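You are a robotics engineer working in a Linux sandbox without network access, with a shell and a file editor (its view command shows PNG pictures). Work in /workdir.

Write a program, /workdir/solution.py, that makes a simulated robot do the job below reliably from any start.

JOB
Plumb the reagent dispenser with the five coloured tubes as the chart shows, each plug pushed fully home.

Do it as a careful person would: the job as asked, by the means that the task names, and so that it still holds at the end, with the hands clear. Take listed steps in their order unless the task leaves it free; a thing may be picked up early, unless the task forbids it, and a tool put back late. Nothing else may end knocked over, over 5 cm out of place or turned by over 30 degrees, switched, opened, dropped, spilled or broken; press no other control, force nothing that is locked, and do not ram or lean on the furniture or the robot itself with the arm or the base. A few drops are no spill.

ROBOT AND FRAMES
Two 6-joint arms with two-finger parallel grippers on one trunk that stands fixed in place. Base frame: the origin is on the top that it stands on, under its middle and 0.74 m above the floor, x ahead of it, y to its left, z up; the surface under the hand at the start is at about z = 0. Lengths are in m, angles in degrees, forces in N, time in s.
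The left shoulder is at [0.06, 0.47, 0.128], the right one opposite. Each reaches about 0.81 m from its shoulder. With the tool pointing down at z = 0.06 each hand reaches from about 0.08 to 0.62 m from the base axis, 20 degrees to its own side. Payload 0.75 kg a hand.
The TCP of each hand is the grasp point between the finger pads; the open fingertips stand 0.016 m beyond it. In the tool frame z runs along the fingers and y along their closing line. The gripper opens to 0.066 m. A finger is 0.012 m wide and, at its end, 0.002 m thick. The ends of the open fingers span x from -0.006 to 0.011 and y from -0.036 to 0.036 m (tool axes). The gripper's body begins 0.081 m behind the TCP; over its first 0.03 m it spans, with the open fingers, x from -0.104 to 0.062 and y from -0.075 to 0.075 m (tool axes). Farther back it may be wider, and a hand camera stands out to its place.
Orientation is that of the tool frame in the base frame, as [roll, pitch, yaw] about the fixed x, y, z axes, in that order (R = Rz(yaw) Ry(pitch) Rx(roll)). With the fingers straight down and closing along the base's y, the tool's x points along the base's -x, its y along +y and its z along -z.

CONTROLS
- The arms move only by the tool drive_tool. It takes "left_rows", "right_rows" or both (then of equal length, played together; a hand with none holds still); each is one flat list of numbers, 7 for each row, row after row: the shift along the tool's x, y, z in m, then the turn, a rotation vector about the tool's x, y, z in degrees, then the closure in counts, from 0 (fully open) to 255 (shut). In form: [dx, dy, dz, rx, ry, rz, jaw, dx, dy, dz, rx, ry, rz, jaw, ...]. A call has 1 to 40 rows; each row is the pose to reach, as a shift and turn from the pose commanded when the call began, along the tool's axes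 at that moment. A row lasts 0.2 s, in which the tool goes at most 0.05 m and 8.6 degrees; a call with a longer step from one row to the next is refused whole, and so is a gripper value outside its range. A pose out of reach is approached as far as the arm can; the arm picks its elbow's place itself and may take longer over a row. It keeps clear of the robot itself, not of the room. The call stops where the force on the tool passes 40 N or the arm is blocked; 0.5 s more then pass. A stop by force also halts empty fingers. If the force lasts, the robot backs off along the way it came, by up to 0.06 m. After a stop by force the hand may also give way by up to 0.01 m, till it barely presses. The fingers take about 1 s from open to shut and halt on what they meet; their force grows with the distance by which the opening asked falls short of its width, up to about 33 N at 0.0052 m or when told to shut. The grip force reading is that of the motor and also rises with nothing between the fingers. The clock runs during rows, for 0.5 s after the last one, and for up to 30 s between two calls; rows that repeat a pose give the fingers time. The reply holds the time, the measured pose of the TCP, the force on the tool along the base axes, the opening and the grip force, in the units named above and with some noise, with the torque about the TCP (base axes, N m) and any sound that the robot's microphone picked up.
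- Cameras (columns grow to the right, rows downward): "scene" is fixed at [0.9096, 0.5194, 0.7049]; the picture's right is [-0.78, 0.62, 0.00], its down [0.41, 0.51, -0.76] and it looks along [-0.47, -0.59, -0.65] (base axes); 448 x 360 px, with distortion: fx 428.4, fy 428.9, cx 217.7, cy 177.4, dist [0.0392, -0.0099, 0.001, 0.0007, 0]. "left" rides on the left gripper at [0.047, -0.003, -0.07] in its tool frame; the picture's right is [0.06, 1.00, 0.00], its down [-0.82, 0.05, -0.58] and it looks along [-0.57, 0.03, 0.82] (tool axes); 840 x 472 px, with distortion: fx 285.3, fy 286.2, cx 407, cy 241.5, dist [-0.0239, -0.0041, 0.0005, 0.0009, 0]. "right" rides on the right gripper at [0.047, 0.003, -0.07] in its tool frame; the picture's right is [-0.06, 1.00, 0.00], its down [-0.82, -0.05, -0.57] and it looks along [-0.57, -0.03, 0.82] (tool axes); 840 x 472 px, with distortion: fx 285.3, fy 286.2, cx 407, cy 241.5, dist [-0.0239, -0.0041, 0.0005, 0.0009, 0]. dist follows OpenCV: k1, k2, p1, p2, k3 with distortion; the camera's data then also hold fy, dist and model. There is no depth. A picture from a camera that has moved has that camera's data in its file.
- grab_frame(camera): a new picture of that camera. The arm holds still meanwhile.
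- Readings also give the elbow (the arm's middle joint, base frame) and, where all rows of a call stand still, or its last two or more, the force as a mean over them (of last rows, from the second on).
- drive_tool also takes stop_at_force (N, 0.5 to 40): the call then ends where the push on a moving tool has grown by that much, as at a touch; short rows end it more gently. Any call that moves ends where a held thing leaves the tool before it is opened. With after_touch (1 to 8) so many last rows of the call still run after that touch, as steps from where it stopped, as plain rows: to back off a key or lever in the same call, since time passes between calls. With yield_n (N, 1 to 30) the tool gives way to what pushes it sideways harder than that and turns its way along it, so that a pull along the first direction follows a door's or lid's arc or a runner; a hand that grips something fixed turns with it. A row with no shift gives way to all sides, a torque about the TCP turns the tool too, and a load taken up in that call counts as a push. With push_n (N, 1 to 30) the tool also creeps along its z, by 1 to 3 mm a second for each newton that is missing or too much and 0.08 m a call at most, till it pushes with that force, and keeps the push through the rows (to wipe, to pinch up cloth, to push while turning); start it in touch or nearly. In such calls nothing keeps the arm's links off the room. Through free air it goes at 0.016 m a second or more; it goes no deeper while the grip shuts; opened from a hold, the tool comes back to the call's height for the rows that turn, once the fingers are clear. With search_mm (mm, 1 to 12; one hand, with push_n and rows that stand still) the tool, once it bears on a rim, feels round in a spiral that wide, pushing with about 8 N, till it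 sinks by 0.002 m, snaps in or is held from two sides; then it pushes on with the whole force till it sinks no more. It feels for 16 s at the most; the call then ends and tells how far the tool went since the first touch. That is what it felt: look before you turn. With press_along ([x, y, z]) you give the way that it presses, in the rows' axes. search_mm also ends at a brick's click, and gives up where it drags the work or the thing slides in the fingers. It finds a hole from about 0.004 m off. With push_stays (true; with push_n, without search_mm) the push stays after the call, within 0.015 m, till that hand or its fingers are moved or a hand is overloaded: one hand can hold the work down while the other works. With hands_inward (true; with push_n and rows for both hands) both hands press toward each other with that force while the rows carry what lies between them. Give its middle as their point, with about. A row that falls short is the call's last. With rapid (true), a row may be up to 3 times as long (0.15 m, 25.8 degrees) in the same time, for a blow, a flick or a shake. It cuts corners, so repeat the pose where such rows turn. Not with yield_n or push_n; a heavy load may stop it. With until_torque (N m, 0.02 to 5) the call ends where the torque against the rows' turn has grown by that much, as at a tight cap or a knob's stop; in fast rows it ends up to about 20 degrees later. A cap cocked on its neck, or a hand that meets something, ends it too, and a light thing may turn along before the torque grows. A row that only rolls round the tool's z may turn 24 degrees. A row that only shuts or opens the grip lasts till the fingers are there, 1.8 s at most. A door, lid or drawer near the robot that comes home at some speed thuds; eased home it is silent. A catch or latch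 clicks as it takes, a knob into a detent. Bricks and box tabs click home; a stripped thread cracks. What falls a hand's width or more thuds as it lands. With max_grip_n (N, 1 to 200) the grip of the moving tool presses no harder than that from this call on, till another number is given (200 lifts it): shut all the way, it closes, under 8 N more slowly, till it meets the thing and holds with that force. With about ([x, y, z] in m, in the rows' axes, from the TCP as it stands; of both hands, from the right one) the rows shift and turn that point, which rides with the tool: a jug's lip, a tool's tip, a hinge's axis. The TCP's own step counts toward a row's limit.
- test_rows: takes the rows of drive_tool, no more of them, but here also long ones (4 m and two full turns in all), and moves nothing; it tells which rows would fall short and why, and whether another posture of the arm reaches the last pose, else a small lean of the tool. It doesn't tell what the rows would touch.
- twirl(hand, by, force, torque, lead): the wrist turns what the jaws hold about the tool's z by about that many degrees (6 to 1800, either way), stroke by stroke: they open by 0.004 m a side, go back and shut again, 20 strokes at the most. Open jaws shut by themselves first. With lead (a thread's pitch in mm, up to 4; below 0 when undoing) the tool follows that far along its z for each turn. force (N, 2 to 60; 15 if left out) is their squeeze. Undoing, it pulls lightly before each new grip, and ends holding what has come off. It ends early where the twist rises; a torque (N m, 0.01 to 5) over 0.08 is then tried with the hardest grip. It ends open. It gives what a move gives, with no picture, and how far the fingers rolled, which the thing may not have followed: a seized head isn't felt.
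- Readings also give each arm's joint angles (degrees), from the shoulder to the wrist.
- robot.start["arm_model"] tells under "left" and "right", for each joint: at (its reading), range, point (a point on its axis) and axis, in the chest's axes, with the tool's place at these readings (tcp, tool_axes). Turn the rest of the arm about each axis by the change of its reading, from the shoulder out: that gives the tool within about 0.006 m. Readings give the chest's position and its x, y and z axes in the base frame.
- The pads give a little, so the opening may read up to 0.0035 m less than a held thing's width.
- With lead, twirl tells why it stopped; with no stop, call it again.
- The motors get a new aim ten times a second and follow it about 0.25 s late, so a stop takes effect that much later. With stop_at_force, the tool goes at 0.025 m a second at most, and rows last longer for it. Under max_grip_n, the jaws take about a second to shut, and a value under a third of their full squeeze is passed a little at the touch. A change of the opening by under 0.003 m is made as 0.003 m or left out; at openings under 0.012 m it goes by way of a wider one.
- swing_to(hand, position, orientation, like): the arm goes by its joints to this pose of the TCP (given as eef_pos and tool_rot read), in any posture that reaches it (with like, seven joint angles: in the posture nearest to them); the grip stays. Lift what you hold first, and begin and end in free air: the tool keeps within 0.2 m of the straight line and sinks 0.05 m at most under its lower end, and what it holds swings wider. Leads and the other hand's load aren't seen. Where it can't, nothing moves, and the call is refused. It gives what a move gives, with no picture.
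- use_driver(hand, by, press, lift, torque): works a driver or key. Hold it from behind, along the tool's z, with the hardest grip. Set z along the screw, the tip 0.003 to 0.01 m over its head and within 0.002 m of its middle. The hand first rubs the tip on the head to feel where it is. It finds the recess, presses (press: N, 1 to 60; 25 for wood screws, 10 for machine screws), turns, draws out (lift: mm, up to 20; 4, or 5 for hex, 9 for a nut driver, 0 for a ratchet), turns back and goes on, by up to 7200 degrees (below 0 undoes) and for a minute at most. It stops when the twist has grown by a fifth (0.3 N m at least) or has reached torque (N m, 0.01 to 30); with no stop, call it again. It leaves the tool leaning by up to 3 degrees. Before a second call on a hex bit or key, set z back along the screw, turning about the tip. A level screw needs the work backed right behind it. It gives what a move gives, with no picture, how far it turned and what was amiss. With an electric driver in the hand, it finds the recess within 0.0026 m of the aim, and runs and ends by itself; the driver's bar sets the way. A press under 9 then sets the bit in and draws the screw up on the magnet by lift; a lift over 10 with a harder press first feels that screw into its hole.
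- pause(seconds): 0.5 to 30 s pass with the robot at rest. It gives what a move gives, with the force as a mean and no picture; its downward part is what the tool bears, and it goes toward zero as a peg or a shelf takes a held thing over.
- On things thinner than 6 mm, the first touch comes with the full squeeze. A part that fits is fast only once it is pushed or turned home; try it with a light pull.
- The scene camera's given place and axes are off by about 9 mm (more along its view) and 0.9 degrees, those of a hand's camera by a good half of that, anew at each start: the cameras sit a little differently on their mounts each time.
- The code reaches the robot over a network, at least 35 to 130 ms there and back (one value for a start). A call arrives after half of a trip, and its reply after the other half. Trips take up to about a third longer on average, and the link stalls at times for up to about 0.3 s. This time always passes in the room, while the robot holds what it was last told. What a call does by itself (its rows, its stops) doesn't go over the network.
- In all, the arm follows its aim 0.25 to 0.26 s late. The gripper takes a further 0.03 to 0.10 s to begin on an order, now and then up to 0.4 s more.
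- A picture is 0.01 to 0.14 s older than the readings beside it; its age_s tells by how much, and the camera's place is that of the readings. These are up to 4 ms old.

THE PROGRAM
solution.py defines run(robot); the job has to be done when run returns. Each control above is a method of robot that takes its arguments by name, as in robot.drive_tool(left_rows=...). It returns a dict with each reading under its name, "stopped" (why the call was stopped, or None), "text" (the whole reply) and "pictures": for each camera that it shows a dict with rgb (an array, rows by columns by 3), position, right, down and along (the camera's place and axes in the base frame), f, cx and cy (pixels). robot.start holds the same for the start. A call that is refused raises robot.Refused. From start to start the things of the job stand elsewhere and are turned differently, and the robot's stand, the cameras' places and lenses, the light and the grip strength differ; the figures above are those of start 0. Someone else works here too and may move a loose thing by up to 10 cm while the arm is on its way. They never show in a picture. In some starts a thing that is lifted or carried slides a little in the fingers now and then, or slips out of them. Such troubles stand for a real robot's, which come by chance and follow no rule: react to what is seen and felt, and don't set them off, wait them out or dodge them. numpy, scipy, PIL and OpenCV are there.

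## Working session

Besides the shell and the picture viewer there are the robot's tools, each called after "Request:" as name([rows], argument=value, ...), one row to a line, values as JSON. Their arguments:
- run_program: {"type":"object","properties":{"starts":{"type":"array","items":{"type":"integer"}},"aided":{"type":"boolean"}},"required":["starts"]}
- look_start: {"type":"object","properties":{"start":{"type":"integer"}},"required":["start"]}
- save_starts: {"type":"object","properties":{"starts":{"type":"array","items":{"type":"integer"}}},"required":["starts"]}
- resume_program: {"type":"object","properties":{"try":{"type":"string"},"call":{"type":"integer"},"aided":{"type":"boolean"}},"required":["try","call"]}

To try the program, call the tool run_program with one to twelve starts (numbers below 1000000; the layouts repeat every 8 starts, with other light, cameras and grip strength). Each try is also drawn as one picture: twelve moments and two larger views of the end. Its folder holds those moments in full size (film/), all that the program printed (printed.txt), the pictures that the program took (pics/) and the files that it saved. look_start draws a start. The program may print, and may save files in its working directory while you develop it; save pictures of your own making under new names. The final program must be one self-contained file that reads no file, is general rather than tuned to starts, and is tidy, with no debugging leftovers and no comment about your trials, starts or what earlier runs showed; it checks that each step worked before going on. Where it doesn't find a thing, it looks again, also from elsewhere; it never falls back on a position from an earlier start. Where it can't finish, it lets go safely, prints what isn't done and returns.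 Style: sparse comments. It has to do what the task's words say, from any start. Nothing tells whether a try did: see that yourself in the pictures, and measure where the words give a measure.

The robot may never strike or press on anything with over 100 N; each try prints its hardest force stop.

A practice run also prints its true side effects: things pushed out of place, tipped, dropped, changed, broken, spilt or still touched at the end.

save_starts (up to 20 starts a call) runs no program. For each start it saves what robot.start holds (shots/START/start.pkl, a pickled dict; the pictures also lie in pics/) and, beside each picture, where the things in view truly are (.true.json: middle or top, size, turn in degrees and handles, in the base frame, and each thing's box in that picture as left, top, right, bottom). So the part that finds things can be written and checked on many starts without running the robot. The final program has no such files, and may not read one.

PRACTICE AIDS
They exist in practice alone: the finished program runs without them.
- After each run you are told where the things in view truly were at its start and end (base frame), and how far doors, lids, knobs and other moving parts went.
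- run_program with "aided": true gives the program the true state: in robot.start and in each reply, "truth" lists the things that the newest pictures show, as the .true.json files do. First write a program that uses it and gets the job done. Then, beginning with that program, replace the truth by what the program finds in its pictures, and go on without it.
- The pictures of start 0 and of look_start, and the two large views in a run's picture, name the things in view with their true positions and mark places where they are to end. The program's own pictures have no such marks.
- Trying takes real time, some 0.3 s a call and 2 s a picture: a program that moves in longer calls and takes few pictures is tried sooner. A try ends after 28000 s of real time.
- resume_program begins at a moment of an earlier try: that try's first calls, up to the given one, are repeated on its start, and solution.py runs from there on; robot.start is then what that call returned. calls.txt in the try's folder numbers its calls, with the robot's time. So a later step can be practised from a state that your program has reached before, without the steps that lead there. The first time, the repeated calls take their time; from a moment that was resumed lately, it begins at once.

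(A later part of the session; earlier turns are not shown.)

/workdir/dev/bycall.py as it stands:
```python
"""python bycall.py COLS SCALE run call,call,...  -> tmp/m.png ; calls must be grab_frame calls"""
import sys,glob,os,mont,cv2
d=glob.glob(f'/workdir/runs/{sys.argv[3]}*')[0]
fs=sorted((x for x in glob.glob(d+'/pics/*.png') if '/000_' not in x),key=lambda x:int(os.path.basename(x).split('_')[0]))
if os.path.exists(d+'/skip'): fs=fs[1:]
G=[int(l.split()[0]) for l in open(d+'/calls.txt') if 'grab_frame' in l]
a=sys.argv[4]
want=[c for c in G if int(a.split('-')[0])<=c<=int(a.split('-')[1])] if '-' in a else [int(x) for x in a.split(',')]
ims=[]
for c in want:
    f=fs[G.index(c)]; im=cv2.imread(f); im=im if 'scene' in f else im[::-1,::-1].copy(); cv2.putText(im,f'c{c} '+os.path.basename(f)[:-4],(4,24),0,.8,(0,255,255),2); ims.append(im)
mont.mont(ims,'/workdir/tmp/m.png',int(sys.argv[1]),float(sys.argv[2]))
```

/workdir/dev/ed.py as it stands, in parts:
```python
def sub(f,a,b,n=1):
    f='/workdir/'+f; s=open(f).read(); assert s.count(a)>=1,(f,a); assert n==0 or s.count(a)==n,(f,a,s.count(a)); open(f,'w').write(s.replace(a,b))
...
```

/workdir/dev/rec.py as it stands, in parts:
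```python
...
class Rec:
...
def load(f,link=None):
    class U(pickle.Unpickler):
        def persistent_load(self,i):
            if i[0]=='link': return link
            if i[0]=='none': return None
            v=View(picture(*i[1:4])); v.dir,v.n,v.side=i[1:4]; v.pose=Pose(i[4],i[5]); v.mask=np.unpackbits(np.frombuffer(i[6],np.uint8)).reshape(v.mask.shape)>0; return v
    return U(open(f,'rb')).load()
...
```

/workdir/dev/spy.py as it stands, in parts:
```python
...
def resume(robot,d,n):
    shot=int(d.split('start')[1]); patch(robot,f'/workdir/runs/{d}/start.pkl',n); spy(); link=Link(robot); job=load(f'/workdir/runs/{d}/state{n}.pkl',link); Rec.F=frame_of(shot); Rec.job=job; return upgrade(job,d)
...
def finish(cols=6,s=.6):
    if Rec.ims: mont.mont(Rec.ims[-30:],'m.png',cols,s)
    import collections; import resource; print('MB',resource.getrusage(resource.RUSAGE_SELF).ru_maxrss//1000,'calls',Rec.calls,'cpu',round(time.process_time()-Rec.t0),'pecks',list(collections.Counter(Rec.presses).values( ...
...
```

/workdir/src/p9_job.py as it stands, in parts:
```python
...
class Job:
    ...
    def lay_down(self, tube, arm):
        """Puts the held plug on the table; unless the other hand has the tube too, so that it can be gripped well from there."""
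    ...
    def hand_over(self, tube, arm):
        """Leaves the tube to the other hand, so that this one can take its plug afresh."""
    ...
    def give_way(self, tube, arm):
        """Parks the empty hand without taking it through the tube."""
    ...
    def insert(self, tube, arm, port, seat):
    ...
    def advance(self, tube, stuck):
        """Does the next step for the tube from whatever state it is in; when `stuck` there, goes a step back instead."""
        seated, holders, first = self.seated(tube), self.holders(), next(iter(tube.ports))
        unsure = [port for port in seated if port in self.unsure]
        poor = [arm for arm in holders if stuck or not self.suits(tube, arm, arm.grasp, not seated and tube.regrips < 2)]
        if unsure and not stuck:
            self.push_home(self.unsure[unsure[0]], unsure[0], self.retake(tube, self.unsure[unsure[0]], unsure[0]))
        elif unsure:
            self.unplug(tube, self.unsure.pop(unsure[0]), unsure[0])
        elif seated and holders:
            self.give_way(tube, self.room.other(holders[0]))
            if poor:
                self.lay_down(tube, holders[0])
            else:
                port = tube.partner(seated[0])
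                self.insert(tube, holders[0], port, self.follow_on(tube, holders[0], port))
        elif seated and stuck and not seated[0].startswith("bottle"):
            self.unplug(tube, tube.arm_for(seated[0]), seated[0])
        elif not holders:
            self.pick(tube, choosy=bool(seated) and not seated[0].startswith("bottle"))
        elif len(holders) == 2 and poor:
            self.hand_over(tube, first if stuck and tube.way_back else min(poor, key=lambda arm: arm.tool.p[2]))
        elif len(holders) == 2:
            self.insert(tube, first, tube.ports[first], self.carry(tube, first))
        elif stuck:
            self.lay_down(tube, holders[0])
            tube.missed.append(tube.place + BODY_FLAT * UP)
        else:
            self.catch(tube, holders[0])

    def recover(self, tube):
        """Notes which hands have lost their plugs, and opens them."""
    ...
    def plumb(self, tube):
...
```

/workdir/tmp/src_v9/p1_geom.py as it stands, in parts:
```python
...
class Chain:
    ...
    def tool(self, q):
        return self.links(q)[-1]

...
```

```bash
cd /workdir; cat src/p7_survey.py src/p2_model.py; cat dev/full.py dev/r6.py; cat stub.sh
```

```text
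# ---------------------------------------------------------------- getting to know the bench

CLEARLY_HOME, HOME, PROUD = 0.0006, 0.001, 0.0015


class Survey:
    """Finds the dispenser, the chart and the tubes, and calibrates the arms on the way."""

    def __init__(self, link, room):
        self.link, self.room, self.views, self.decoys = link, room, [], {}

    @staticmethod
    def parked(arm):
        return arm.nominal.solve(Pose((0.36, 0.44 if arm.side == "left" else -0.44, 0.26), ry(170)))

    def park(self, arm):
        if np.abs(self.parked(arm) - arm.q).max() > 5:
            self.room.go({arm: self.parked(arm)}, drags=(0.0005, 0.0015, 1.0))

    def view(self, arm, postures):
        """A picture from the first of the postures that the arm can get to, or None."""
        for q in postures[:4]:
            with contextlib.suppress(Trouble):
                self.room.go({arm: q}, drags=(0.0005,))
                arm.grip(FULL_GAP)
                return arm.look()
        return None

    def make_way(self, arm):
        """Parks the other arm, if it can."""
        with contextlib.suppress(Trouble):
            self.park(self.room.other(arm))

    @staticmethod
    def new_postures(arm, postures, eyes=None):
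        """The postures, first those that are far from these eyes, or else from the arm's earlier sightings."""
        if eyes is None:
            novelty = cdist(postures, [q for q, _, _ in arm.sightings]).min(1) / 60
        else:
            novelty = cdist((arm.chain.tool(postures) @ arm.mount).p, eyes + [9 * UP]).min(1) / 0.15
        return postures[np.argsort(-np.minimum(novelty, 1), kind="stable")]

    def first_sight(self, arm):
        """Looks for the dispenser, first where the arm believes it to be."""
        side = 0.08 if arm.side == "left" else -0.12
        elsewhere = [self.room.base.out((x, y + side, 0.06)) for y in (0, -side) for x in (0.25, 0.4, 0.12)]
        for target in [np.array([0, side, 0.06]), np.array([0.02, 0, 0.06])] + elsewhere:
            postures = self.room.viewpoints(arm, target, (0.27, 0.34), (60, 90), count=3000)
            view = self.view(arm, postures[np.abs(arm.chain.tool(postures).R[:, 1, 1]) > 0.85])
            if view is None:
                continue
            base = arm.chain.shoulder @ arm.nominal.shoulder.inverse()
            frame, score = find_dispenser(view.at(base.inverse() @ view.pose))
            if score > 12:
                arm.stand_in(frame)
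                view.pose = arm.tool @ arm.mount
                if arm.sight(view):
                    return
                arm.stand_in(base.inverse())
        raise Trouble("the dispenser was not found")

    def calibrate(self, arm):
        self.first_sight(arm)
        side = 1 if arm.side == "left" else -1
        for x, y in itertools.islice(itertools.cycle(((0, 0), (0.03, 0.15), (0.08, 0.04), (0.08, 0.14))), 10):
            target = np.array([x, side * y - 0.03, 0.12 if side * y < -0.06 and x < 0.05 else 0.065])
            view = self.view(arm, self.new_postures(arm, self.room.viewpoints(arm, target, (0.24, 0.32), (60, 90))))
            if view is not None and arm.sight(view):
                self.views.append(view)
            if len(arm.sightings) >= 5:
                return
        raise Trouble("the dispenser could not be seen well enough")

    def study_chart(self, arm, scene):
        """Finds the chart and returns what it says."""
        views = list(self.views)
        frame, score = find_chart(views + [scene], Pose((-0.25, 0.05, 0)), 0.25)
        for attempt in range(8):
            target = frame.out(on_chart([self.room.random.uniform(-0.1, 0.1) if attempt else -0.03], [0.17]))[0]
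            if score < 12 and attempt % 2:
                target = np.array([-0.25, self.room.random.uniform(-0.15, 0.2), 0.15])
            if attempt in (3, 6):
                arm = self.room.other(arm)
                self.make_way(arm)
            far = 0.12 - target[0]
            postures = self.room.viewpoints(arm, target, (far, far + 0.15), (10, 60), (130, 230), 6000)
            view = self.view(arm, self.new_postures(arm, postures, [view.pose.p for view in views[len(self.views):]]))
            if view is None:
                continue
            views.append(view)
            frame, score = find_chart(views, Pose((-0.25, 0.05, 0)), 0.25)
            wanted = read_chart(views, frame)
            if wanted:
                self.room.chart = [part.placed(frame) for part in CHART]
                for colour, swatch in zip(COLOURS, frame.out(on_chart([KEY_ACROSS] * len(KEY_UP), KEY_UP))):
                    caps = [mouth(port) - 0.013 * UP for port in wanted[colour] if port.startswith("bottle")]
                    self.decoys[colour] = [(swatch, 0.025)] + [(cap, CAP_RADIUS) for cap in caps]
                return wanted
        raise Trouble("the chart could not be read")

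    def begin(self):
        """Returns the two ports of each colour."""
        left, right = self.room.arms
        frame, _ = find_dispenser(View(self.link.robot.start["pictures"]["scene"]))
        for arm in self.room.arms:
            arm.stand_in(frame)
        for arm in self.room.arms:
            self.park(arm)
        scene = self.link.picture("scene")
        frame, _ = find_dispenser(scene)
        for arm in self.room.arms:
            arm.stand_in(frame)
        self.calibrate(left)
        self.park(left)
        right.stand_in(self.room.base.inverse())
        self.calibrate(right)
        return self.study_chart(right, scene.at(self.room.base @ scene.pose))

    def find_tubes(self):
        """Returns the plugs of each colour, and the pairs of colours of which the first had better be taken before the second."""
        g = grid(x=np.arange(0.08, 0.23, 0.03), y=np.arange(-0.42, 0.37, 0.03))
        views = self.views + list(self.cover(lambda: np.c_[g["x"], g["y"], 0 * g["x"]], self.views, (55, 90), 0.07))
        plugs, self.views = {colour: self.plugs_in(views, colour) for colour in COLOURS}, []
        votes = collections.Counter(pair for view in views for pair, count in crossings(view, self.room.screens()).items() if count >= 5)
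        outermost = {colour: max([0] + [plug.frame.p[0] for plug in found]) for colour, found in plugs.items()}
        return plugs, [(a, b) for a, b in votes if votes[a, b] > 1 and (votes[b, a] < 2 or outermost[a] > outermost[b])]

    def plugs_in(self, views, colour):
        seated = [(seat_frame(port, 0).p, 0.012) for port, fitted in self.room.plugged.items() if fitted == colour]
        return find_plugs(views, colour, self.room.on_bench, self.room.screens(), self.decoys[colour] + seated)[:2]

    def look_at(self, target, earlier):
        """A picture of the target by the nearer arm, from elsewhere than the earlier views; None if there's no way."""
        for arm in sorted(self.room.arms, key=lambda a: norm(a.chain.shoulder.p - target)):
            self.make_way(arm)
            postures = self.room.viewpoints(arm, target, (0.22, 0.32), (50, 90), count=2500)
            view = self.view(arm, self.new_postures(arm, postures, [view.pose.p for view in earlier]))
            if view is not None:
                return view
        return None

    def search(self, colour, guess):
        """Looks over the bench, first around the guess; yields the loose plugs of the colour as the pictures come."""
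        spots = [np.array([x, y, 0.01]) for x in (0.14, -0.06) for y in (-0.33, -0.11, 0.11, 0.33)]
        views = []
        for target in [guess, guess] + sorted(spots, key=lambda spot: norm(spot - guess)):
            view = self.look_at(target, views)
            if view is not None:
                views = self.views = views[-2:] + [view]
                if len(views) > 1:
                    yield self.plugs_in(views, colour)

    def litter(self, places):
        """The share of the table around each place that was covered with tubes at the last search."""
        g = grid(x=np.arange(-30, 31, 2), y=np.arange(-30, 31, 2), z=(3,))
        points = places[:, None] * [1, 1, 0] + 0.001 * np.c_[g["x"], g["y"], g["z"]]
        shares = [np.zeros(len(places))]
        for view in self.views:
            uv = view.project(points)
            shares.append(np.mean(view.shows(uv) & np.any([sample(view.layer(colour), uv) > 0.5 for colour in COLOURS], 0), 1))
        return np.max(shares, 0)

    def best_view(self, targets, distances, steepness, gain, least):
        """A picture of one of the targets for which `gain` is greatest; None if that stays under `least`."""
        options = []
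        for arm, target in itertools.product(self.room.arms, targets):
            postures = self.room.viewpoints(arm, target, distances, steepness, count=4000)
            other = self.room.other(arm)
            effort = np.abs(other.q - self.parked(other)).max() / 1000
            options += [(gain(arm.outlook(q)) / (1 + effort + np.abs(q - arm.q).max() / 1000), arm, q) for q in postures[::len(postures) // 40 + 1]]
        for _, arm, q in sorted((option for option in options if option[0] > least), key=lambda option: -option[0])[:4]:
            self.make_way(arm)
            view = self.view(arm, [q])
            if view is not None:
                return view
        return None

    def cover(self, spots, earlier, steepness, least):
        """Yields pictures that, with the earlier ones, show from several sides the places that `spots` gives."""
        views, screens = list(earlier), self.room.screens()
        for _ in range(8):
            points = spots()
            points = points[self.room.random.permutation(len(points))[:300]]
            if len(points) < 30:
                return
            sights = [(in_sight(view, points, screens), unit(points - view.pose.p)) for view in views]
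            need = 0.55 ** sum((seen for seen, _ in sights), np.zeros(len(points)))

            def gain(view):
                rays = unit(points - view.pose.p)
                fresh = np.min([need] + [need * np.where(seen, norm(np.cross(rays, old)) / 0.6, 1) for seen, old in sights], 0)
                return np.mean(fresh * in_sight(view, points, [RACK]))

            view = self.best_view([np.average(points, 0, need), *points[np.argsort(-need)[:2]]], (0.24, 0.36), steepness, gain, least)
            if view is None:
                return
            views.append(view)
            yield view

    def trace(self):
        """Looks at the fitted tubes, to learn where they run."""
        thicket = self.room.thicket
        for view in self.cover(lambda: np.vstack([np.zeros((0, 3)), *thicket.cells.values()]), [], (20, 90), 0.14):
            thicket.carve(view, self.room.screens())

    def gauge(self):
        """How high each plug stands in its port, seen from close by and low down; None for those that can't be seen so."""
        readings, eyes, screens = {port: [] for port in self.room.plugged}, collections.defaultdict(list), self.room.screens()

        def worth(view, port):
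            middle = seat_frame(port, 0).p
            toward = view.pose.p - middle
            front = middle + 0.012 * unit(toward * [1, 1, 0]) + np.array([[-0.008], [0.008]]) * UP
            new = all(angle(toward, eye - middle) > 20 for eye in eyes[port])
            plain = self.room.thicket.distance(np.linspace(middle + 0.035 * unit(toward), view.pose.p, 15)).min() > 0.003
            along_row = abs(toward[1]) > 2 * abs(toward[0])
            return new * in_sight(view, front, screens, 0.2).all() * (angle(toward, UP) > 58) * (1.3 - 2 * norm(toward) - 0.6 * (along_row or not plain))

        tries = collections.Counter()
        while pending := [port for port, heights in readings.items() if tries[port] < 4 and len(heights) < 3 and not 0 < len(heights) == sum(h < CLEARLY_HOME for h in heights)]:
            tries[pending[0]] += 1
            view = self.best_view([seat_frame(pending[0], 0).p], (0.12, 0.19), (0, 30),
                                  lambda outlook: worth(outlook, pending[0]) and sum(worth(outlook, port) for port in pending), 0.1)
            for port in [port for port in pending if view is not None and worth(view, port)]:
                eyes[port].append(view.pose.p)
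                height = standing_height(view.at(sight_port(view, port, self.room.plugged, []).frame), port, self.room.plugged[port])
                # No plug can be lower than home: such a reading has mistaken the collar's rim for its foot.
                if height is None or height > -PROUD:
                    readings[port].append(np.inf if height is None else height)
        return {port: np.median(heights) if heights else None for port, heights in readings.items()}


# ---------------------------------------------------------------- the things, in their own frames

# Dispenser frame: on the table under the row of ports, x to its front, y from the bottles to the nozzle.
PORTS = {"bottle A": (-0.293, 0.119), "bottle B": (-0.225, 0.119), "bottle C": (-0.157, 0.119),
         "valve 1": (-0.072, 0.060), "valve 2": (-0.036, 0.060), "valve 3": (0.0, 0.060), "valve OUT": (0.036, 0.060),
         "pump IN": (0.102, 0.072), "pump OUT": (0.142, 0.072), "nozzle": (0.222, 0.106)}
COLLAR_RADIUS, COLLAR_HEIGHT, BORE_RADIUS = 0.0095, 0.0055, 0.0033
CAP_RADIUS, CAP_Z = 0.0204, (0.098, 0.1125)
PLATE = Box((-0.045, 0.045), (-0.36, 0.284), (0, 0.005))
VALVE = Box((-0.0305, 0.0305), (-0.0925, 0.056), (0.005, 0.053))
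PUMP = Box((-0.0303, 0.0303), (0.08, 0.1643), (0.005, 0.0652))
RACK = Box((-0.03, 0.03), (-0.338, -0.112), (0.005, 0.097))
NOZZLE_HEAD = Box((-0.037, 0.021), (0.202, 0.242), (0.085, 0.1))
NOZZLE_STAND = Box((-0.037, 0.018), (0.206, 0.238), (0.005, 0.085))
CAPS = [Post((0, y), CAP_RADIUS, CAP_Z) for name, (y, _) in PORTS.items() if name.startswith("bottle")]
COLLARS = [Post((0, y), COLLAR_RADIUS, (z - COLLAR_HEIGHT, z)) for y, z in PORTS.values()]
DISPENSER = [PLATE, VALVE, PUMP, RACK, NOZZLE_HEAD, NOZZLE_STAND] + CAPS + COLLARS
BENCH = Box((-0.15, 0.4), (-0.6, 0.6), (-0.1, 0.3))
MAST = Post((0, 0), 0.05, (0, 1.0))

# Chart frame: on the table under the middle of the board's front edge; the print is placed across and up the board.
COLOURS = ("red", "yellow", "blue", "green", "orange")
CHART_FACE = Pose(R=ry(-30))
CHART = [Box((-0.012, 0), (-0.21, 0.21), (0, 0.305), CHART_FACE), Box((-0.195, -0.12), (-0.21, 0.21), (0, 0.2))]
KEY_ACROSS, KEY_UP = -0.176, (0.121, 0.0975, 0.074, 0.0505, 0.027)
DOTS_ACROSS, DOTS_UP = np.array([-0.1765, -0.1345, -0.0925, -0.046, -0.0125, 0.021, 0.0545, 0.097, 0.131, 0.1795]), 0.191

# Plug frame: in the middle of the hexagonal body, z toward the nose, y through two corners of the hexagon.
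BODY_HALF, BODY_RADIUS, BODY_FLAT = 0.011, 0.0081, 0.007
NOSE = Post((0, 0), 0.0026, (BODY_HALF, 0.021))
SLEEVE = Post((0, 0), 0.0033, (-0.019, -BODY_HALF))
TUBE_RADIUS, TAIL = 0.002, -0.035 * UP


def stem(port):
    """A seated plug with the start of its tube."""
    y, z = PORTS[port]
    return [Post((0, y), BODY_RADIUS, (0, z + 2 * BODY_HALF)), Post((0, y), SLEEVE.radius, (0, z + 0.04))]


def mouth(port):
    return np.array([0, *PORTS[port]])
from spy import *
def run(robot):
    fresh(robot)
    try: core.run(robot)
    except Exception: print('CAP' if Rec.calls>=Rec.cap else traceback.format_exc()[-900:])
    finish()
from spy import *
def run(robot):
    job=resume(robot,'055_start72',569); Rec.cap=569+260
    try:
        job.plumb(job.tubes[-1]); job.trace(); job.check_ports(); print(job.unsure.keys())
    except Exception: print('CAP' if Rec.calls>=Rec.cap else traceback.format_exc()[-900:])
    finish()
printf "import sys\nsys.path.insert(0,'/workdir/dev')\nfrom ${1:-full} import run\n" > /workdir/solution.py
```

```bash
cd /workdir; ls runs | tail -20; ls runs/058_start80 | head -30; sed -n 1,200p runs/058_start80/printed.txt | head -60; cat dev/spy.py
```

```text
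051_start66
052_start66
053_start64
054_start64
055_start72
055_start73
055_start74
055_start75
055_start76
055_start78
055_start79
056_start72
057_start72
058_start80
058_start81
058_start82
058_start83
058_start84
058_start85
058_start86
calls.txt
film
film.png
log.txt
looks.pkl
m.png
o.png
pics
printed.txt
read119.pkl
read156.pkl
read171.pkl
read200.pkl
read240.pkl
read275.pkl
read291.pkl
read312.pkl
read372.pkl
read408.pkl
read423.pkl
read44.pkl
read450.pkl
read471.pkl
read475.pkl
read506.pkl
read512.pkl
read514.pkl
read549.pkl
read555.pkl
read557.pkl
@450 yellow tube: a pose is out of reach
<c473 the arm did not get to its pose: stopped in row 24 (left hand): the held thing left the tool; the commanded pose is now the measured one> @473 yellow tube: the arm did not get to its pose: stopped in row 24 (left hand): the held thing left the tool; the commanded pose is now the measured one
<LAG c511 12> @512 yellow tube: a hand is held back
<LAG c554 14> @555 yellow tube: a hand is held back
@555 yellow tube: no clear way to the ports
<LAG c619 18> @621 yellow tube: a hand is held back
<LAG c624 18> @626 yellow tube: a hand is held back
<LAG c670 15> @672 yellow tube: a hand is held back
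@672 yellow tube: no clear way to the ports
CAP
MB 542 calls 672 cpu 363 pecks [1, 1, 1, 1, 1, 1] homes [1.0, -0.3, 0.3, 0.1, -0.0, -0.4]
from rec import *
import re
VERB=[1]
def truth(job,col):
    return [((np.array(t['centre'])-Rec.F).round(3).tolist(),t['yaw'],t['tilt']) for t in job.link.readings.get('truth',[]) if t['name']==col+' plug']
def true_lean(arm):
    T=[t for t in truth(Rec.job,arm.held.colour) if norm(t[0]-arm.tool.out(PAD))<.03]
    if not T: return ''
    leans=np.arange(-180,180,1.); err=np.abs(angle(ry(leans)[...,2]@arm.tool.R.T,-UP)-T[0][2])
    return '/'.join(f'{leans[i]:.0f}' for i in range(360) if err[i]<=err[i-1] and err[i]<err[(i+1)%360])
def P_(*a,**k): print(*a,**k,file=Rec.log,flush=True)
def spy():
    Rec.ims=[]; Rec.log=open('log.txt','w'); Rec.presses=[]
    if hasattr(Job,'_spied'): return
    Job._spied=1
    f0=core.follow_plug; i0=Job.inspect; s0=Job.spot_hanging; l0=Job.locate; p0=core.sight_port; h0=core.standing_height; pr0=Arm.press; a0=Job.advance
    def follow_plug(plug,view):
        r=f0(plug,view)
        if r is None: Rec.ims.append(label(crop(view,plug.frame.p,[plug.frame],100,2),f'lost {view.n}')); return r
        P_(' follow',view.n,(plug.frame.step_to(r.frame)*D6).round(1),'tilt',round(angle(r.axis,-UP))); return r
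    ra0=core.fit_held
    def fit_held(*a): f=ra0(*a); Rec.shares.append(f'{Plug(0,f.frame).lean:.0f}/{f.match:.2f}'); return f
    core.fit_held=fit_held; Rec.shares=[]
    sc0=Planner.schedule
    def schedule(self,wanted,plugs,stacked): r=sc0(self,wanted,plugs,stacked); P_('stacked',stacked,[(c,{a.side[0]:p for a,p in ps.items()}) for c,ps in r]); return r
    Planner.schedule=schedule
    def inspect(arm):
        Rec.shares=[]; h=arm.held.frame; v=i0(arm); g=arm.grasp; P_(' held',arm.side[0],v.n,'gap',arm.gap,'pad',(g.out(PAD)*1e3).round(1),'lean',angle(g.R[:,2],UP).round(1),'chg',round(norm(h.p-arm.held.frame.p)*1e3,1),angle(h.R[:,2],arm.held.axis).round(1),*Rec.shares,'T',true_lean(arm))
        return v
    def spot(self,tube,c,place,near):
        p,cord=s0(self,tube,c,place,near); o=self.room.other(c); H=o.tool@o.held.frame; port=tube.ports[c]; w=self.planner.grasps_for(c,p,port,tube.partner(port),cord=cord,near=near)
        P_(' hanging want',place.round(3),'at',p.frame.p.round(3),'held',o.side[0],H.p.round(3),H.R[:,2].round(2),'tilt',round(angle(p.axis,-UP)),'cost',w and round(w[0][0],1),'lean',w and round(angle(w[0][2].R[:,2],UP)),'clear',w and round(self.room.free(c,c.chain.solve(w[0][1]@w[0][2]),[cord],gap=.036)*1e3))
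        return p,cord
    def sight_port(view,port,plugged,screens):
        f=p0(view,port,plugged,screens); Rec.last=(view,f,screens,plugged); return f
    def locate(self,arm,port):
        fix=l0(self,arm,port); v,f,sc,pl=Rec.last; P=fix@arm.tool@arm.held.frame; tip=P.out(NOSE.z[1]*UP)-mouth(port); d=level(heading(f.frame.R[:,2]))
        P_(' port',port,'hd',round(heading(P.R[:,2]-fix.R@arm.tool.R[:,2])),'fix',(v.pose.step_to(f.frame)*D6).round(1),f.found,round(f.share,2),'tip',(np.array([tip@d,tip@np.cross(UP,d),tip[2]])*1e3).round(1),'tilt',angle(P.R[:,2],-UP).round(1))
        w=v.at(f.frame); im=canvas(w,3)
        for g in dispenser_edges(w.pose.p,pl,[s.placed(fix) for s in sc]): dots(im,w,g.points,(0,255,0),3)
        for g in plug_edges(P.into(w.pose.p),arm.held.colour,True): dots(im,w,P.out(g.points),(255,0,255),3)
        u=(w.project(mouth(port)+.008*UP)*3).astype(int).clip(0,[2500,1400]); Rec.ims.append(label(cv2.copyMakeBorder(im,300,300,300,300,0)[u[1]+100:u[1]+500,u[0]+100:u[0]+500][::-1,::-1].copy(),f'{port} {v.n}'))
        return fix
    def standing_height(view,port,colour):
        r=h0(view,port,colour); s=seat_frame(port,0).p; tr=[round((t[0][2]-s[2])*1e3,1) for t in truth(Rec.job,colour) if norm(t[0]-s)<.012]
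        P_(' home',port,view.n,r and round(r*1e3,1),'true',[float(x) for x in tr],f'd{norm(s-view.pose.p)*100:.0f} e{90-angle(view.pose.p-s,UP):.0f}'); Rec.homes.append(r and round(r*1e3,1))
        if r is None or r>.0015: Rec.ims.append(label(crop(view,mouth(port),[seat_frame(port,0)],100,2)[::-1,::-1].copy(),f'home {view.n}'))
        return r
    def press(self,pose,force):
        n=len(self.link.heard); pr0(self,pose,force); P=self.tool@self.held.frame; port=min(PORTS,key=lambda p:abs(PORTS[p][0]-P.p[1])); P_(f' [{force}N',round((P.p[2]-seat_frame(port,0).p[2])*1e3,1),self.link.heard[n+7:]+']',end='')
        if force==1: Rec.presses.append(port)
    def advance(self,tube,stuck):
        check(self); P_(f'\n## call {Rec.calls} t={self.link.readings["time"]:.0f} cpu={time.process_time()-Rec.t0:.0f}',tube.colour,'seated',self.seated(tube),'held',[a.side[0] for a in self.holders()],'unsure',list(self.unsure),'STUCK'*stuck)
        try: a0(self,tube,stuck)
        except Trouble as e:
            P_('\n TROUBLE',Rec.calls,e,truth(self,tube.colour),[l.split(', in ')[-1] for l in traceback.format_exc().splitlines() if 'src/p' in l]); print(f'@{Rec.calls}',end=' '); Rec.troubles+=1
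            if Rec.troubles>=Rec.most: Rec.cap=0
            raise
    t0=Survey.trace; g0=Survey.gauge; go0=core.follow
    def trace(self):
        n=Rec.pics; c=time.process_time(); t0(self); P_('\n traced',list(range(n+1,Rec.pics+1)),{k:len(v) for k,v in self.room.thicket.cells.items()},'cpu',round(time.process_time()-c))
        Rec.orthos.append(ortho(self.room.thicket.cells)); mont.mont(Rec.orthos[-6:],'o.png',3,.7)
    def gauge(self):
        n=Rec.pics; r=g0(self); P_('\n gauged',Rec.pics-n,{k:v and round(float(v)*1e3,1) for k,v in r.items()}); print('gauge',Rec.pics-n,[v and round(float(v)*1e3,1) for v in r.values()]); return r
    def follow(arms,path,pace=.035):
        room=Rec.job.room; p=dense(np.concatenate([[[a.q for a in arms]],path]),3.)
        for k,a in enumerate(arms):
            b=room.brush(a,p[:,k],0); d=np.sum(b*norm(np.gradient(room.spheres(a,p[:,k])[0],axis=0)))
            if d>1e-4: P_(f' <drag {a.side[0]} c{Rec.calls} {d*1e6:.0f} deepest {b.max()*1e3:.0f}>',end='')
        r=go0(arms,path,pace); lag=max(norm(a.tool.p-a.chain.tool(path[-1,k]).p) for k,a in enumerate(arms))
        if lag>.008: P_(f' <LAG c{Rec.calls} {lag*1e3:.0f}>',end=''); r and print(f'<LAG c{Rec.calls} {lag*1e3:.0f}>',end=' ')
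        if any(a.aim is None for a in arms): P_(f' <OFF c{Rec.calls}',*[(a.q-path[-1,k]).round(1) for k,a in enumerate(arms)],'>',end='')
        return r
    ld0=Job.let_go
    def let_go(arm):
        if arm.held: P=arm.tool@arm.held.frame; P.p[2]<.06 and P_(' laid',arm.side[0],P.p.round(3),round(heading(P.R[:,2])),'dip',round(angle(P.R[:,2],UP)-90))
        ld0(arm)
    Job.let_go=staticmethod(let_go)
    sv0=Job.still_view
    def still_view(self,arm,view,colour):
        n=Rec.pics; v=sv0(self,arm,view,colour); Rec.pics-n>1 and P_(f' <swinging {Rec.pics-n}>',end=''); return v
    Job.still_view=still_view
    d0=core.drive
    def drive(arms,aims):
        try: d0(arms,aims)
        except Trouble as e: P_(f' <DRIVE c{Rec.calls} {e}>',end=''); print(f'<c{Rec.calls} {e}>',end=' '); raise
    core.drive=drive
    j0=Job.__init__
    def init(self,robot): j0(self,robot); Rec.job=self
    Job.__init__=init
    Survey.trace=trace; Survey.gauge=gauge; core.follow=follow; Rec.orthos=[]
    Rec.homes=[]
    core.standing_height=standing_height; Arm.press=press; Job.advance=advance
    core.follow_plug=follow_plug; Job.inspect=staticmethod(inspect); Job.spot_hanging=spot; Job.locate=locate; core.sight_port=sight_port
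def label(im,t): cv2.putText(im,t,(4,24),0,.8,(0,255,255),2); return im
def frame_of(shot): return np.array([.125,.05,0]) if shot%8 in(1,6,7) else np.array([.375,0,0])
def resume(robot,d,n):
    shot=int(d.split('start')[1]); patch(robot,f'/workdir/runs/{d}/start.pkl',n); spy(); link=Link(robot); job=load(f'/workdir/runs/{d}/state{n}.pkl',link); Rec.F=frame_of(shot); Rec.job=job; return upgrade(job,d)
def fresh(robot):
    pickle.dump(dict(robot.start),open('start.pkl','wb')); patch(robot); spy(); Rec.F=frame_of(int(os.getcwd().split('start')[1]))
def finish(cols=6,s=.6):
    if Rec.ims: mont.mont(Rec.ims[-30:],'m.png',cols,s)
    import collections; import resource; print('MB',resource.getrusage(resource.RUSAGE_SELF).ru_maxrss//1000,'calls',Rec.calls,'cpu',round(time.process_time()-Rec.t0),'pecks',list(collections.Counter(Rec.presses).values()),'homes',[float(h) if h is not None else h for h in Rec.homes])
class Dummy:
    def __init__(s,r): s.readings=r; s.heard=''; s.tugged=False
def off(d,n):
    d=glob.glob(f'/workdir/runs/{d}*')[0]; r=pickle.load(open(f'{d}/read{n}.pkl','rb')); return upgrade(load(f'{d}/state{n}.pkl',Dummy(r)),os.path.basename(d))
def check(job):
    fv=[a.finger_views for a in job.arms]; job.room.thicket.field=None
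    for a in job.arms: a.finger_views=[None]*4
    save(job); pickle.dump({k:v for k,v in job.link.readings.items() if k!='pictures'},open(f'read{Rec.calls}.pkl','wb'))
    for a,f in zip(job.arms,fv): a.finger_views=f
def brief(r,a):
    s=a.side; return f"t={r['time']} stop={r['stopped']} F={r[s+'_wrist_force']} w={r[s+'_width']} "+' '.join(l for l in r['text'].split('\n') if not l.startswith(('left','right','chest','time')))

def upgrade(job,d):
    if not hasattr(job.room,'thicket'):
        job.room.thicket=Thicket(); L=pickle.load(open(f'/workdir/runs/{d}/looks.pkl','rb'))
        for a in job.arms: a.wide_view=oldview(f'/workdir/runs/{d}',[e['n'] for e in L if e['side']==a.side and e['gap']>.06][0])
        for t in job.tubes: t.between_tails=t.length-.07
    for t in job.tubes: t.regrips=getattr(t,"regrips",0); t.way_back=getattr(t,"way_back",[])
    if not hasattr(job.survey,'decoys'): job.survey.decoys={t.colour:[(job.survey.swatches[COLOURS.index(t.colour)],.025)]+[(mouth(p)-.013*UP,CAP_RADIUS) for p in t.ports.values() if p.startswith('bottle')] for t in job.tubes}
    return job
BGR={'red':(0,0,255),'yellow':(0,200,220),'blue':(255,60,0),'green':(0,160,0),'orange':(0,120,255)}
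def ortho(clouds,arms=()):
    im=np.full((2*340,760,3),255,np.uint8)
    def px(p,k): return (int(400+p[1]*1000),int(170+p[0]*1000)) if k==0 else (int(400+p[1]*1000),int(670-p[2]*1000))
    for k in (0,1):
        for b in (PLATE,VALVE,PUMP,RACK,NOZZLE_HEAD): cv2.rectangle(im,px(b.lo,k),px(b.hi,k),(160,160,160),1)
        for port in PORTS: cv2.circle(im,px(mouth(port),k),8,(100,100,100),1)
        for c,P in clouds.items():
            for p in P: cv2.circle(im,px(p,k),2,BGR[c],-1)
        for C,R in arms:
            for p,r in zip(C,R): cv2.circle(im,px(p,k),int(r*1000),(200,0,200),1)
    return im
```

```bash
cd /workdir/dev; grep -n "" ../runs/058_start80/log.txt | sed -n '/call 450/,$p' | cut -c1-330 | head -90; python bycall.py 4 0.5 058_start80 470-560
```

```text
99:## call 450 t=651 cpu=92 yellow seated [] held ['l'] unsure [] 
100: hanging want [0.11 0.03 0.1 ] at [0.131 0.014 0.075] held l [0.095 0.001 0.497] [-0.27 -0.51  0.82] tilt 7 cost 1.9 lean 53 clear 16
101: follow 113 [ 2.6 -0.3 -1.  -1.3  0.6  3.3] tilt 6
102: <drag r c462 170 deepest 8> follow 114 [-1.7 -0.   0.9  0.1  1.8 -0.4] tilt 4
103: follow 115 [0.1 0.6 0.3 0.  0.3 0.3] tilt 4
104: held l 116 gap 0.0148 pad [ 0.4 -0.  -1.6] lean 52.0 chg 0.2 0.5 -52/0.60 T -93/-52
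105: held r 117 gap 0.0148 pad [-2.9 -0.1 -0.8] lean 52.2 chg 0.7 0.9 52/0.62 T 53/61
106:
107:## call 471 t=676 cpu=97 yellow seated [] held ['l', 'r'] unsure [] 
108: <DRIVE c473 the arm did not get to its pose: stopped in row 24 (left hand): the held thing left the tool; the commanded pose is now the measured one>
109: TROUBLE 473 the arm did not get to its pose: stopped in row 24 (left hand): the held thing left the tool; the commanded pose is now the measured one [([0.132, 0.013, 0.079], -62.0, 5), ([0.056, 0.223, 0.054], -24.0, 42)] ['advance', 'hand_over', 'lay_down', 'follow', 'drive']
110:
111:## call 475 t=692 cpu=98 yellow seated [] held ['r'] unsure [] 
112: hanging want [ 0.11 -0.03  0.1 ] at [ 0.029 -0.045  0.156] held r [ 0.153 -0.064  0.48 ] [ 0.65 -0.53  0.54] tilt 22 cost 9.8 lean 59 clear 11
113: hanging want [ 0.11 -0.03  0.1 ] at [ 0.113 -0.024  0.096] held r [ 0.235 -0.045  0.419] [ 0.66 -0.53  0.54] tilt 27 cost 2.9 lean 53 clear 11
114: follow 124 [ 1.5 -1.  -2.3 -8.4  0.4 -3.5] tilt 19
115: follow 125 [ -1.1   1.2   2.3   8.1  16.6 -53.8] tilt 19
116: follow 126 [-0.8  0.5  0.4  1.9  1.4 -1.2] tilt 20
117: held l 127 gap 0.0148 pad [-3.4  0.  -1. ] lean 51.1 chg 0.6 1.8 50/0.64 T 28/54
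118: held r 128 gap 0.0148 pad [-3.1 -0.1 -0.7] lean 51.9 chg 0.2 0.3 50/0.53 T 53/74
119:
120:## call 506 t=744 cpu=106 yellow seated [] held ['l', 'r'] unsure [] 
121: <LAG c508 9> <LAG c509 11> <OFF c509 [ 0.3 -0.3  0.1 -0.2 -0.3  0.3] [-0.1  1.4 -0.8  0.3  0.3 -1. ] > <LAG c511 12>
122: TROUBLE 512 a hand is held back [([0.236, -0.048, 0.422], 83.0, 123), ([0.113, -0.018, 0.092], 61.0, 21)] ['advance', 'carry', 'creep']
123:
124:## call 512 t=756 cpu=109 yellow seated [] held ['l', 'r'] unsure [] STUCK
125:
126:## call 514 t=758 cpu=109 yellow seated [] held ['r'] unsure [] 
127: hanging want [ 0.11 -0.03  0.13] at [ 0.036 -0.041  0.195] held r [ 0.15  -0.065  0.518] [ 0.65 -0.54  0.53] tilt 21 cost 7.6 lean 59 clear 11
128: hanging want [ 0.11 -0.03  0.1 ] at [ 0.11  -0.033  0.099] held r [ 0.224 -0.057  0.424] [ 0.65 -0.54  0.53] tilt 14 cost 3.4 lean 53 clear 14
129: follow 137 [ 0.1  0.9 -0.5 10.7  2.3 -4.4] tilt 20
130: follow 138 [-0.7  1.1  0.2 -0.1 -0.4 -0.5] tilt 20
131: follow 139 [-0.4  0.4  0.   0.9  1.1 -0.2] tilt 20
132: held l 140 gap 0.0141 pad [-3.4  0.  -0.7] lean 52.1 chg 0.7 0.7 52/0.62 T 40/53
133: held r 141 gap 0.0148 pad [-2.5 -0.1 -0.8] lean 49.6 chg 0.6 2.3 49/0.54 T 49/74
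134:
135:## call 549 t=808 cpu=116 yellow seated [] held ['l', 'r'] unsure [] 
136: <LAG c552 9> <LAG c553 11> <LAG c554 14> <LAG c555 9>
137: TROUBLE 555 a hand is held back [([0.225, -0.058, 0.425], 82.0, 122), ([0.111, -0.023, 0.092], 41.0, 20)] ['advance', 'carry', 'creep']
138:
139:## call 555 t=819 cpu=120 yellow seated [] held ['l', 'r'] unsure [] 
140:
141: TROUBLE 555 no clear way to the ports [([0.225, -0.058, 0.425], 82.0, 122), ([0.111, -0.023, 0.092], 41.0, 20)] ['advance', 'carry']
142:
143:## call 555 t=819 cpu=220 yellow seated [] held ['l', 'r'] unsure [] STUCK
144:
145:## call 557 t=852 cpu=220 yellow seated [] held ['r'] unsure [] 
146: hanging want [ 0.11 -0.03  0.13] at [ 0.034 -0.037  0.194] held r [ 0.151 -0.063  0.518] [ 0.68 -0.5   0.54] tilt 25 cost 5.5 lean 53 clear 10
147: hanging want [ 0.11 -0.06  0.17] at [ 0.112 -0.066  0.167] held r [ 0.228 -0.088  0.497] [ 0.68 -0.51  0.53] tilt 15 cost 3.3 lean 53 clear 9
148: follow 149 [-0.5  4.   4.9  7.6  2.8 -7.9] tilt 20
149: follow 150 [-0.8  1.1  0.3 -0.2 -0.1 -0.2] tilt 19
150: follow 151 [-0.3 -0.2  0.4  0.4  0.   0.4] tilt 20
151: held l 152 gap 0.0144 pad [-3.1 -0.   1.4] lean 51.8 chg 0.6 1.2 51/0.54 T 35/54
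152: held r 153 gap 0.0148 pad [-2.4 -0.1 -0.9] lean 49.4 chg 0.2 0.2 49/0.55 T 60
153:
154:## call 591 t=898 cpu=227 yellow seated [] held ['l', 'r'] unsure [] 
155: <LAG c618 10> <LAG c619 18> <OFF c619 [ 1.4 -0.5 -0.9 -0.2  0.3  0.4] [ 0.9  1.1  0.  -0.1 -0.1 -0.4] >
156: TROUBLE 621 a hand is held back [([0.233, -0.094, 0.498], 82.0, 122), ([0.112, -0.058, 0.171], 32.0, 32)] ['advance', 'carry', 'creep']
157:
158:## call 621 t=940 cpu=231 yellow seated [] held ['l', 'r'] unsure [] 
159: <LAG c623 11> <LAG c624 18> <OFF c624 [ 0.6 -0.9 -0.4  0.2 -0.4 -0.2] [-0.1  1.2  0.5 -0.1 -0.  -0.3] > <LAG c626 8>
160: TROUBLE 626 a hand is held back [([0.233, -0.096, 0.497], 81.0, 122), ([0.116, -0.053, 0.166], 33.0, 33)] ['advance', 'carry', 'creep']
161:
162:## call 626 t=950 cpu=235 yellow seated [] held ['l', 'r'] unsure [] STUCK
163: <LAG c628 10>
164:## call 628 t=952 cpu=235 yellow seated [] held ['r'] unsure [] 
165: hanging want [ 0.11 -0.03  0.13] at [ 0.037 -0.041  0.194] held r [ 0.152 -0.063  0.519] [ 0.68 -0.5   0.54] tilt 10 cost 4.2 lean 53 clear 16
166: follow 159 [-0.1 -1.7  0.3 -0.8 -0.8 -9.9] tilt 11
167: follow 160 [-0.3  1.3  0.1  0.6 -0.3 -0.9] tilt 10
168: follow 161 [-0.2  0.5  0.3 -1.6 -1.1 -2.7] tilt 11
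169: held l 162 gap 0.0129 pad [-2.1 -0.3 -1.2] lean 55.7 chg 1.8 2.7 58/0.54 T 56/72
170: held r 163 gap 0.0144 pad [-3.5 -0.2 -0.2] lean 49.5 chg 1.4 0.1 51/0.56 T 53/68
171:
172:## call 654 t=982 cpu=240 yellow seated [] held ['l', 'r'] unsure [] 
173: <LAG c670 15> <OFF c670 [ 1.4 -0.1 -0.6 -0.1  0.4  0.1] [ 0.6  0.9  0.   0.1 -0.2 -0.7] >
174: TROUBLE 672 a hand is held back [([0.152, -0.069, 0.523], 82.0, 123), ([0.037, -0.038, 0.188], 54.0, 7)] ['advance', 'carry', 'creep']
175:
176:## call 672 t=1009 cpu=244 yellow seated [] held ['l', 'r'] unsure [] 
177:
178: TROUBLE 672 no clear way to the ports [([0.152, -0.069, 0.523], 82.0, 123), ([0.037, -0.038, 0.188], 54.0, 7)] ['advance', 'carry']
179:
180:## call 672 t=1009 cpu=363 yellow seated [] held ['l', 'r'] unsure [] STUCK
```

View /workdir/runs/058_start80/film.png

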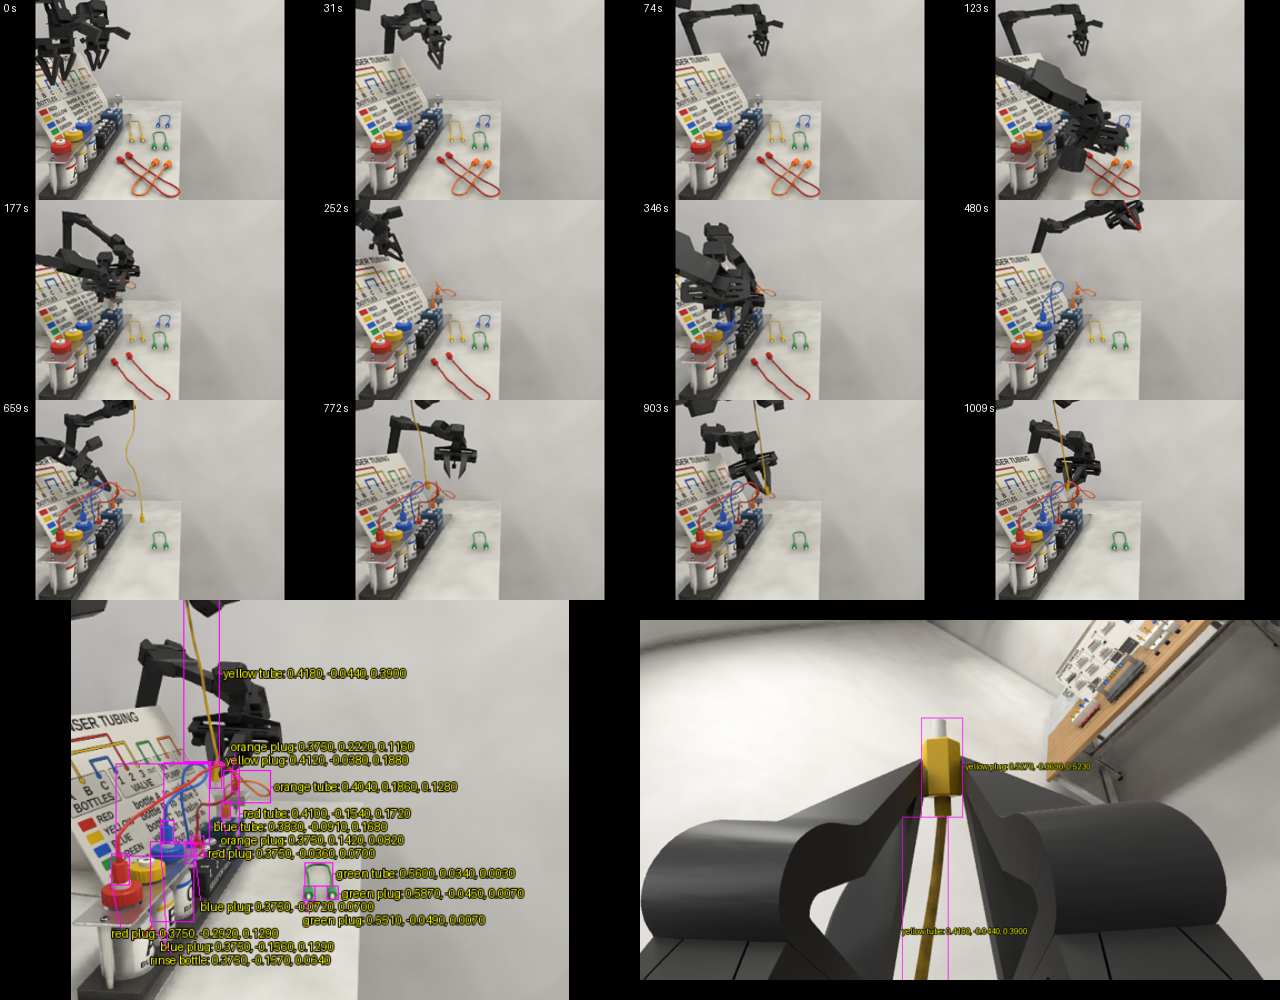

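```bash
cd /workdir; rm -rf tmp/src_v10; cp -r src tmp/src_v10; python - <<'E'
import sys; sys.path.insert(0,'/workdir/dev')
from ed import *
sub(J,'''        elif len(holders) == 2 and poor:
            self.hand_over(tube, first if stuck and tube.way_back else min(poor, key=lambda arm: arm.tool.p[2]))
''','''        elif len(holders) == 2 and stuck and not tube.way_back:
            self.start_afresh(tube)
        elif len(holders) == 2 and poor:
            self.hand_over(tube, first if stuck else min(poor, key=lambda arm: arm.tool.p[2]))
''')
sub(J,'''    @staticmethod
    def let_go(arm):
''','''    def start_afresh(self, tube):
        """Lays the whole tube down, since it may have wound round a hand."""
        lower, upper = sorted(self.arms, key=lambda arm: arm.tool.p[2])
        self.hand_over(tube, lower)
        self.give_way(tube, lower)
        self.lay_down(tube, upper)

    @staticmethod
    def let_go(arm):
''')
E
cat > dev/r7.py <<'E'
from spy import *
def run(robot):
    job=resume(robot,'058_start80',512); Rec.cap=512+330; Rec.most=6
    try:
        tube=next(t for t in job.tubes if t.colour=='yellow')
        try: job.advance(tube,True)
        except Trouble as e: print('T',e); job.recover(tube)
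        job.plumb(tube)
    except Exception: print('CAP' if Rec.calls>=Rec.cap else traceback.format_exc()[-900:])
    finish()
E
sh stub.sh r7; sed -n 505,516p runs/058_start80/calls.txt | cut -c1-200; grep -n "resting_poses" -A3 src/p9_job.py; python - <<'E'
import json,glob
for f in sorted(glob.glob('/workdir/shots/*/pics/*scene*.true.json'))[:3]:
    print(f); 
    for t in json.load(open(f)): print('  ',t)
E
```

```text
505 744.6 s grab_frame
506 744.9 s grab_frame
507 749.4 s drive_tool
508 750.4 s drive_tool
509 751.6 s drive_tool
510 752.4 s swing_to
511 753.6 s drive_tool
512 756.1 s drive_tool
513 757.1 s drive_tool
514 758.4 s drive_tool
515 765.0 s drive_tool
516 767.6 s drive_tool
184:        tools = self.planner.resting_poses(arm, takers, origin, (0.55 if reins else 0.9) * tube.length, self.survey.litter)
185-        tools = list(itertools.islice((tool for tool in tools if not reins or reins({arm: arm.chain.solve(tool)}) > 0.01), 10))
186-        tests = [functools.partial(self.unwound, tube, limits) for limits in ((0.5, 0.35), (1, 0.55), (1, 1))] if other.held else [reins]
187-        for test, tool in itertools.product(tests, tools):
/workdir/shots/0/pics/000_scene.true.json
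   time_s
   things
/workdir/shots/1/pics/000_scene.true.json
   time_s
   things
/workdir/shots/10/pics/000_scene.true.json
   time_s
   things
```

Request:
resume_program(try="058_start80", call=512, aided=true)

```text
start 80: the program ran to its end; ended at 1034 s after 155 calls; force stops 0; side effects: plumb yellow tube a on the floor; plumb yellow tube b on the floor; picture: runs/059_start80/film.png
truly, at the start (base frame, m): red tube middle [0.557, -0.225, 0.005]; red plug middle [0.486, -0.119, 0.008], turned -143.0 degrees; red plug middle [0.468, -0.147, 0.007], turned 134.0 degrees; yellow tube middle [0.462, 0.119, 0.003]; yellow plug middle [0.506, 0.009, 0.007], turned -62.0 degrees; yellow plug middle [0.471, 0.001, 0.007], turned -86.0 degrees; blue tube middle [0.562, 0.24, 0.003]; blue plug middle [0.581, 0.153, 0.007], turned -86.0 degrees; blue plug middle [0.545, 0.153, 0.007], turned -86.0 degrees; green tube middle [0.56, 0.034, 0.003]; green plug middle [0.587, -0.045, 0.007], turned -82.0 degrees; green plug middle [0.551, -0.049, 0.007], turned -72.0 degrees; orange tube middle [0.555, -0.241, 0.006]; orange plug middle [0.6, -0.163, 0.008], turned 153.0 degrees; orange plug middle [0.566, -0.154, 0.008], turned 158.0 degrees; rinse bottle middle [0.375, -0.157, 0.064], turned 90.0 degrees
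truly, at the end (base frame, m): red tube middle [0.41, -0.153, 0.172]; red plug middle [0.375, -0.292, 0.129], turned -60.0 degrees; red plug middle [0.375, -0.036, 0.07], turned -130.0 degrees; blue tube middle [0.383, -0.091, 0.168]; blue plug middle [0.375, -0.072, 0.07], turned -90.0 degrees; blue plug middle [0.375, -0.156, 0.129], turned -18.0 degrees; green tube middle [0.56, 0.034, 0.003]; green plug middle [0.587, -0.045, 0.007], turned -82.0 degrees; green plug middle [0.551, -0.049, 0.007], turned -72.0 degrees; orange tube middle [0.404, 0.186, 0.128]; orange plug middle [0.375, 0.222, 0.116], turned -65.0 degrees; orange plug middle [0.375, 0.142, 0.082], turned -7.0 degrees; buffer bottle middle [0.375, -0.292, 0.064], turned 90.0 degrees; dye bottle middle [0.375, -0.225, 0.064], turned 90.0 degrees; tubing chart middle [0.193, 0.145, 0.133], turned 80.0 degrees; rinse bottle middle [0.375, -0.157, 0.064], turned 90.0 degrees
@532 yellow tube: the plug is no longer where it was
@559 yellow tube: no loose plug within reach
@587 yellow tube: no loose plug within reach
@613 yellow tube: no loose plug within reach
@640 yellow tube: no loose plug within reach
@667 yellow tube: no loose plug within reach
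CAP
MB 392 calls 667 cpu 20 pecks [] homes []
```

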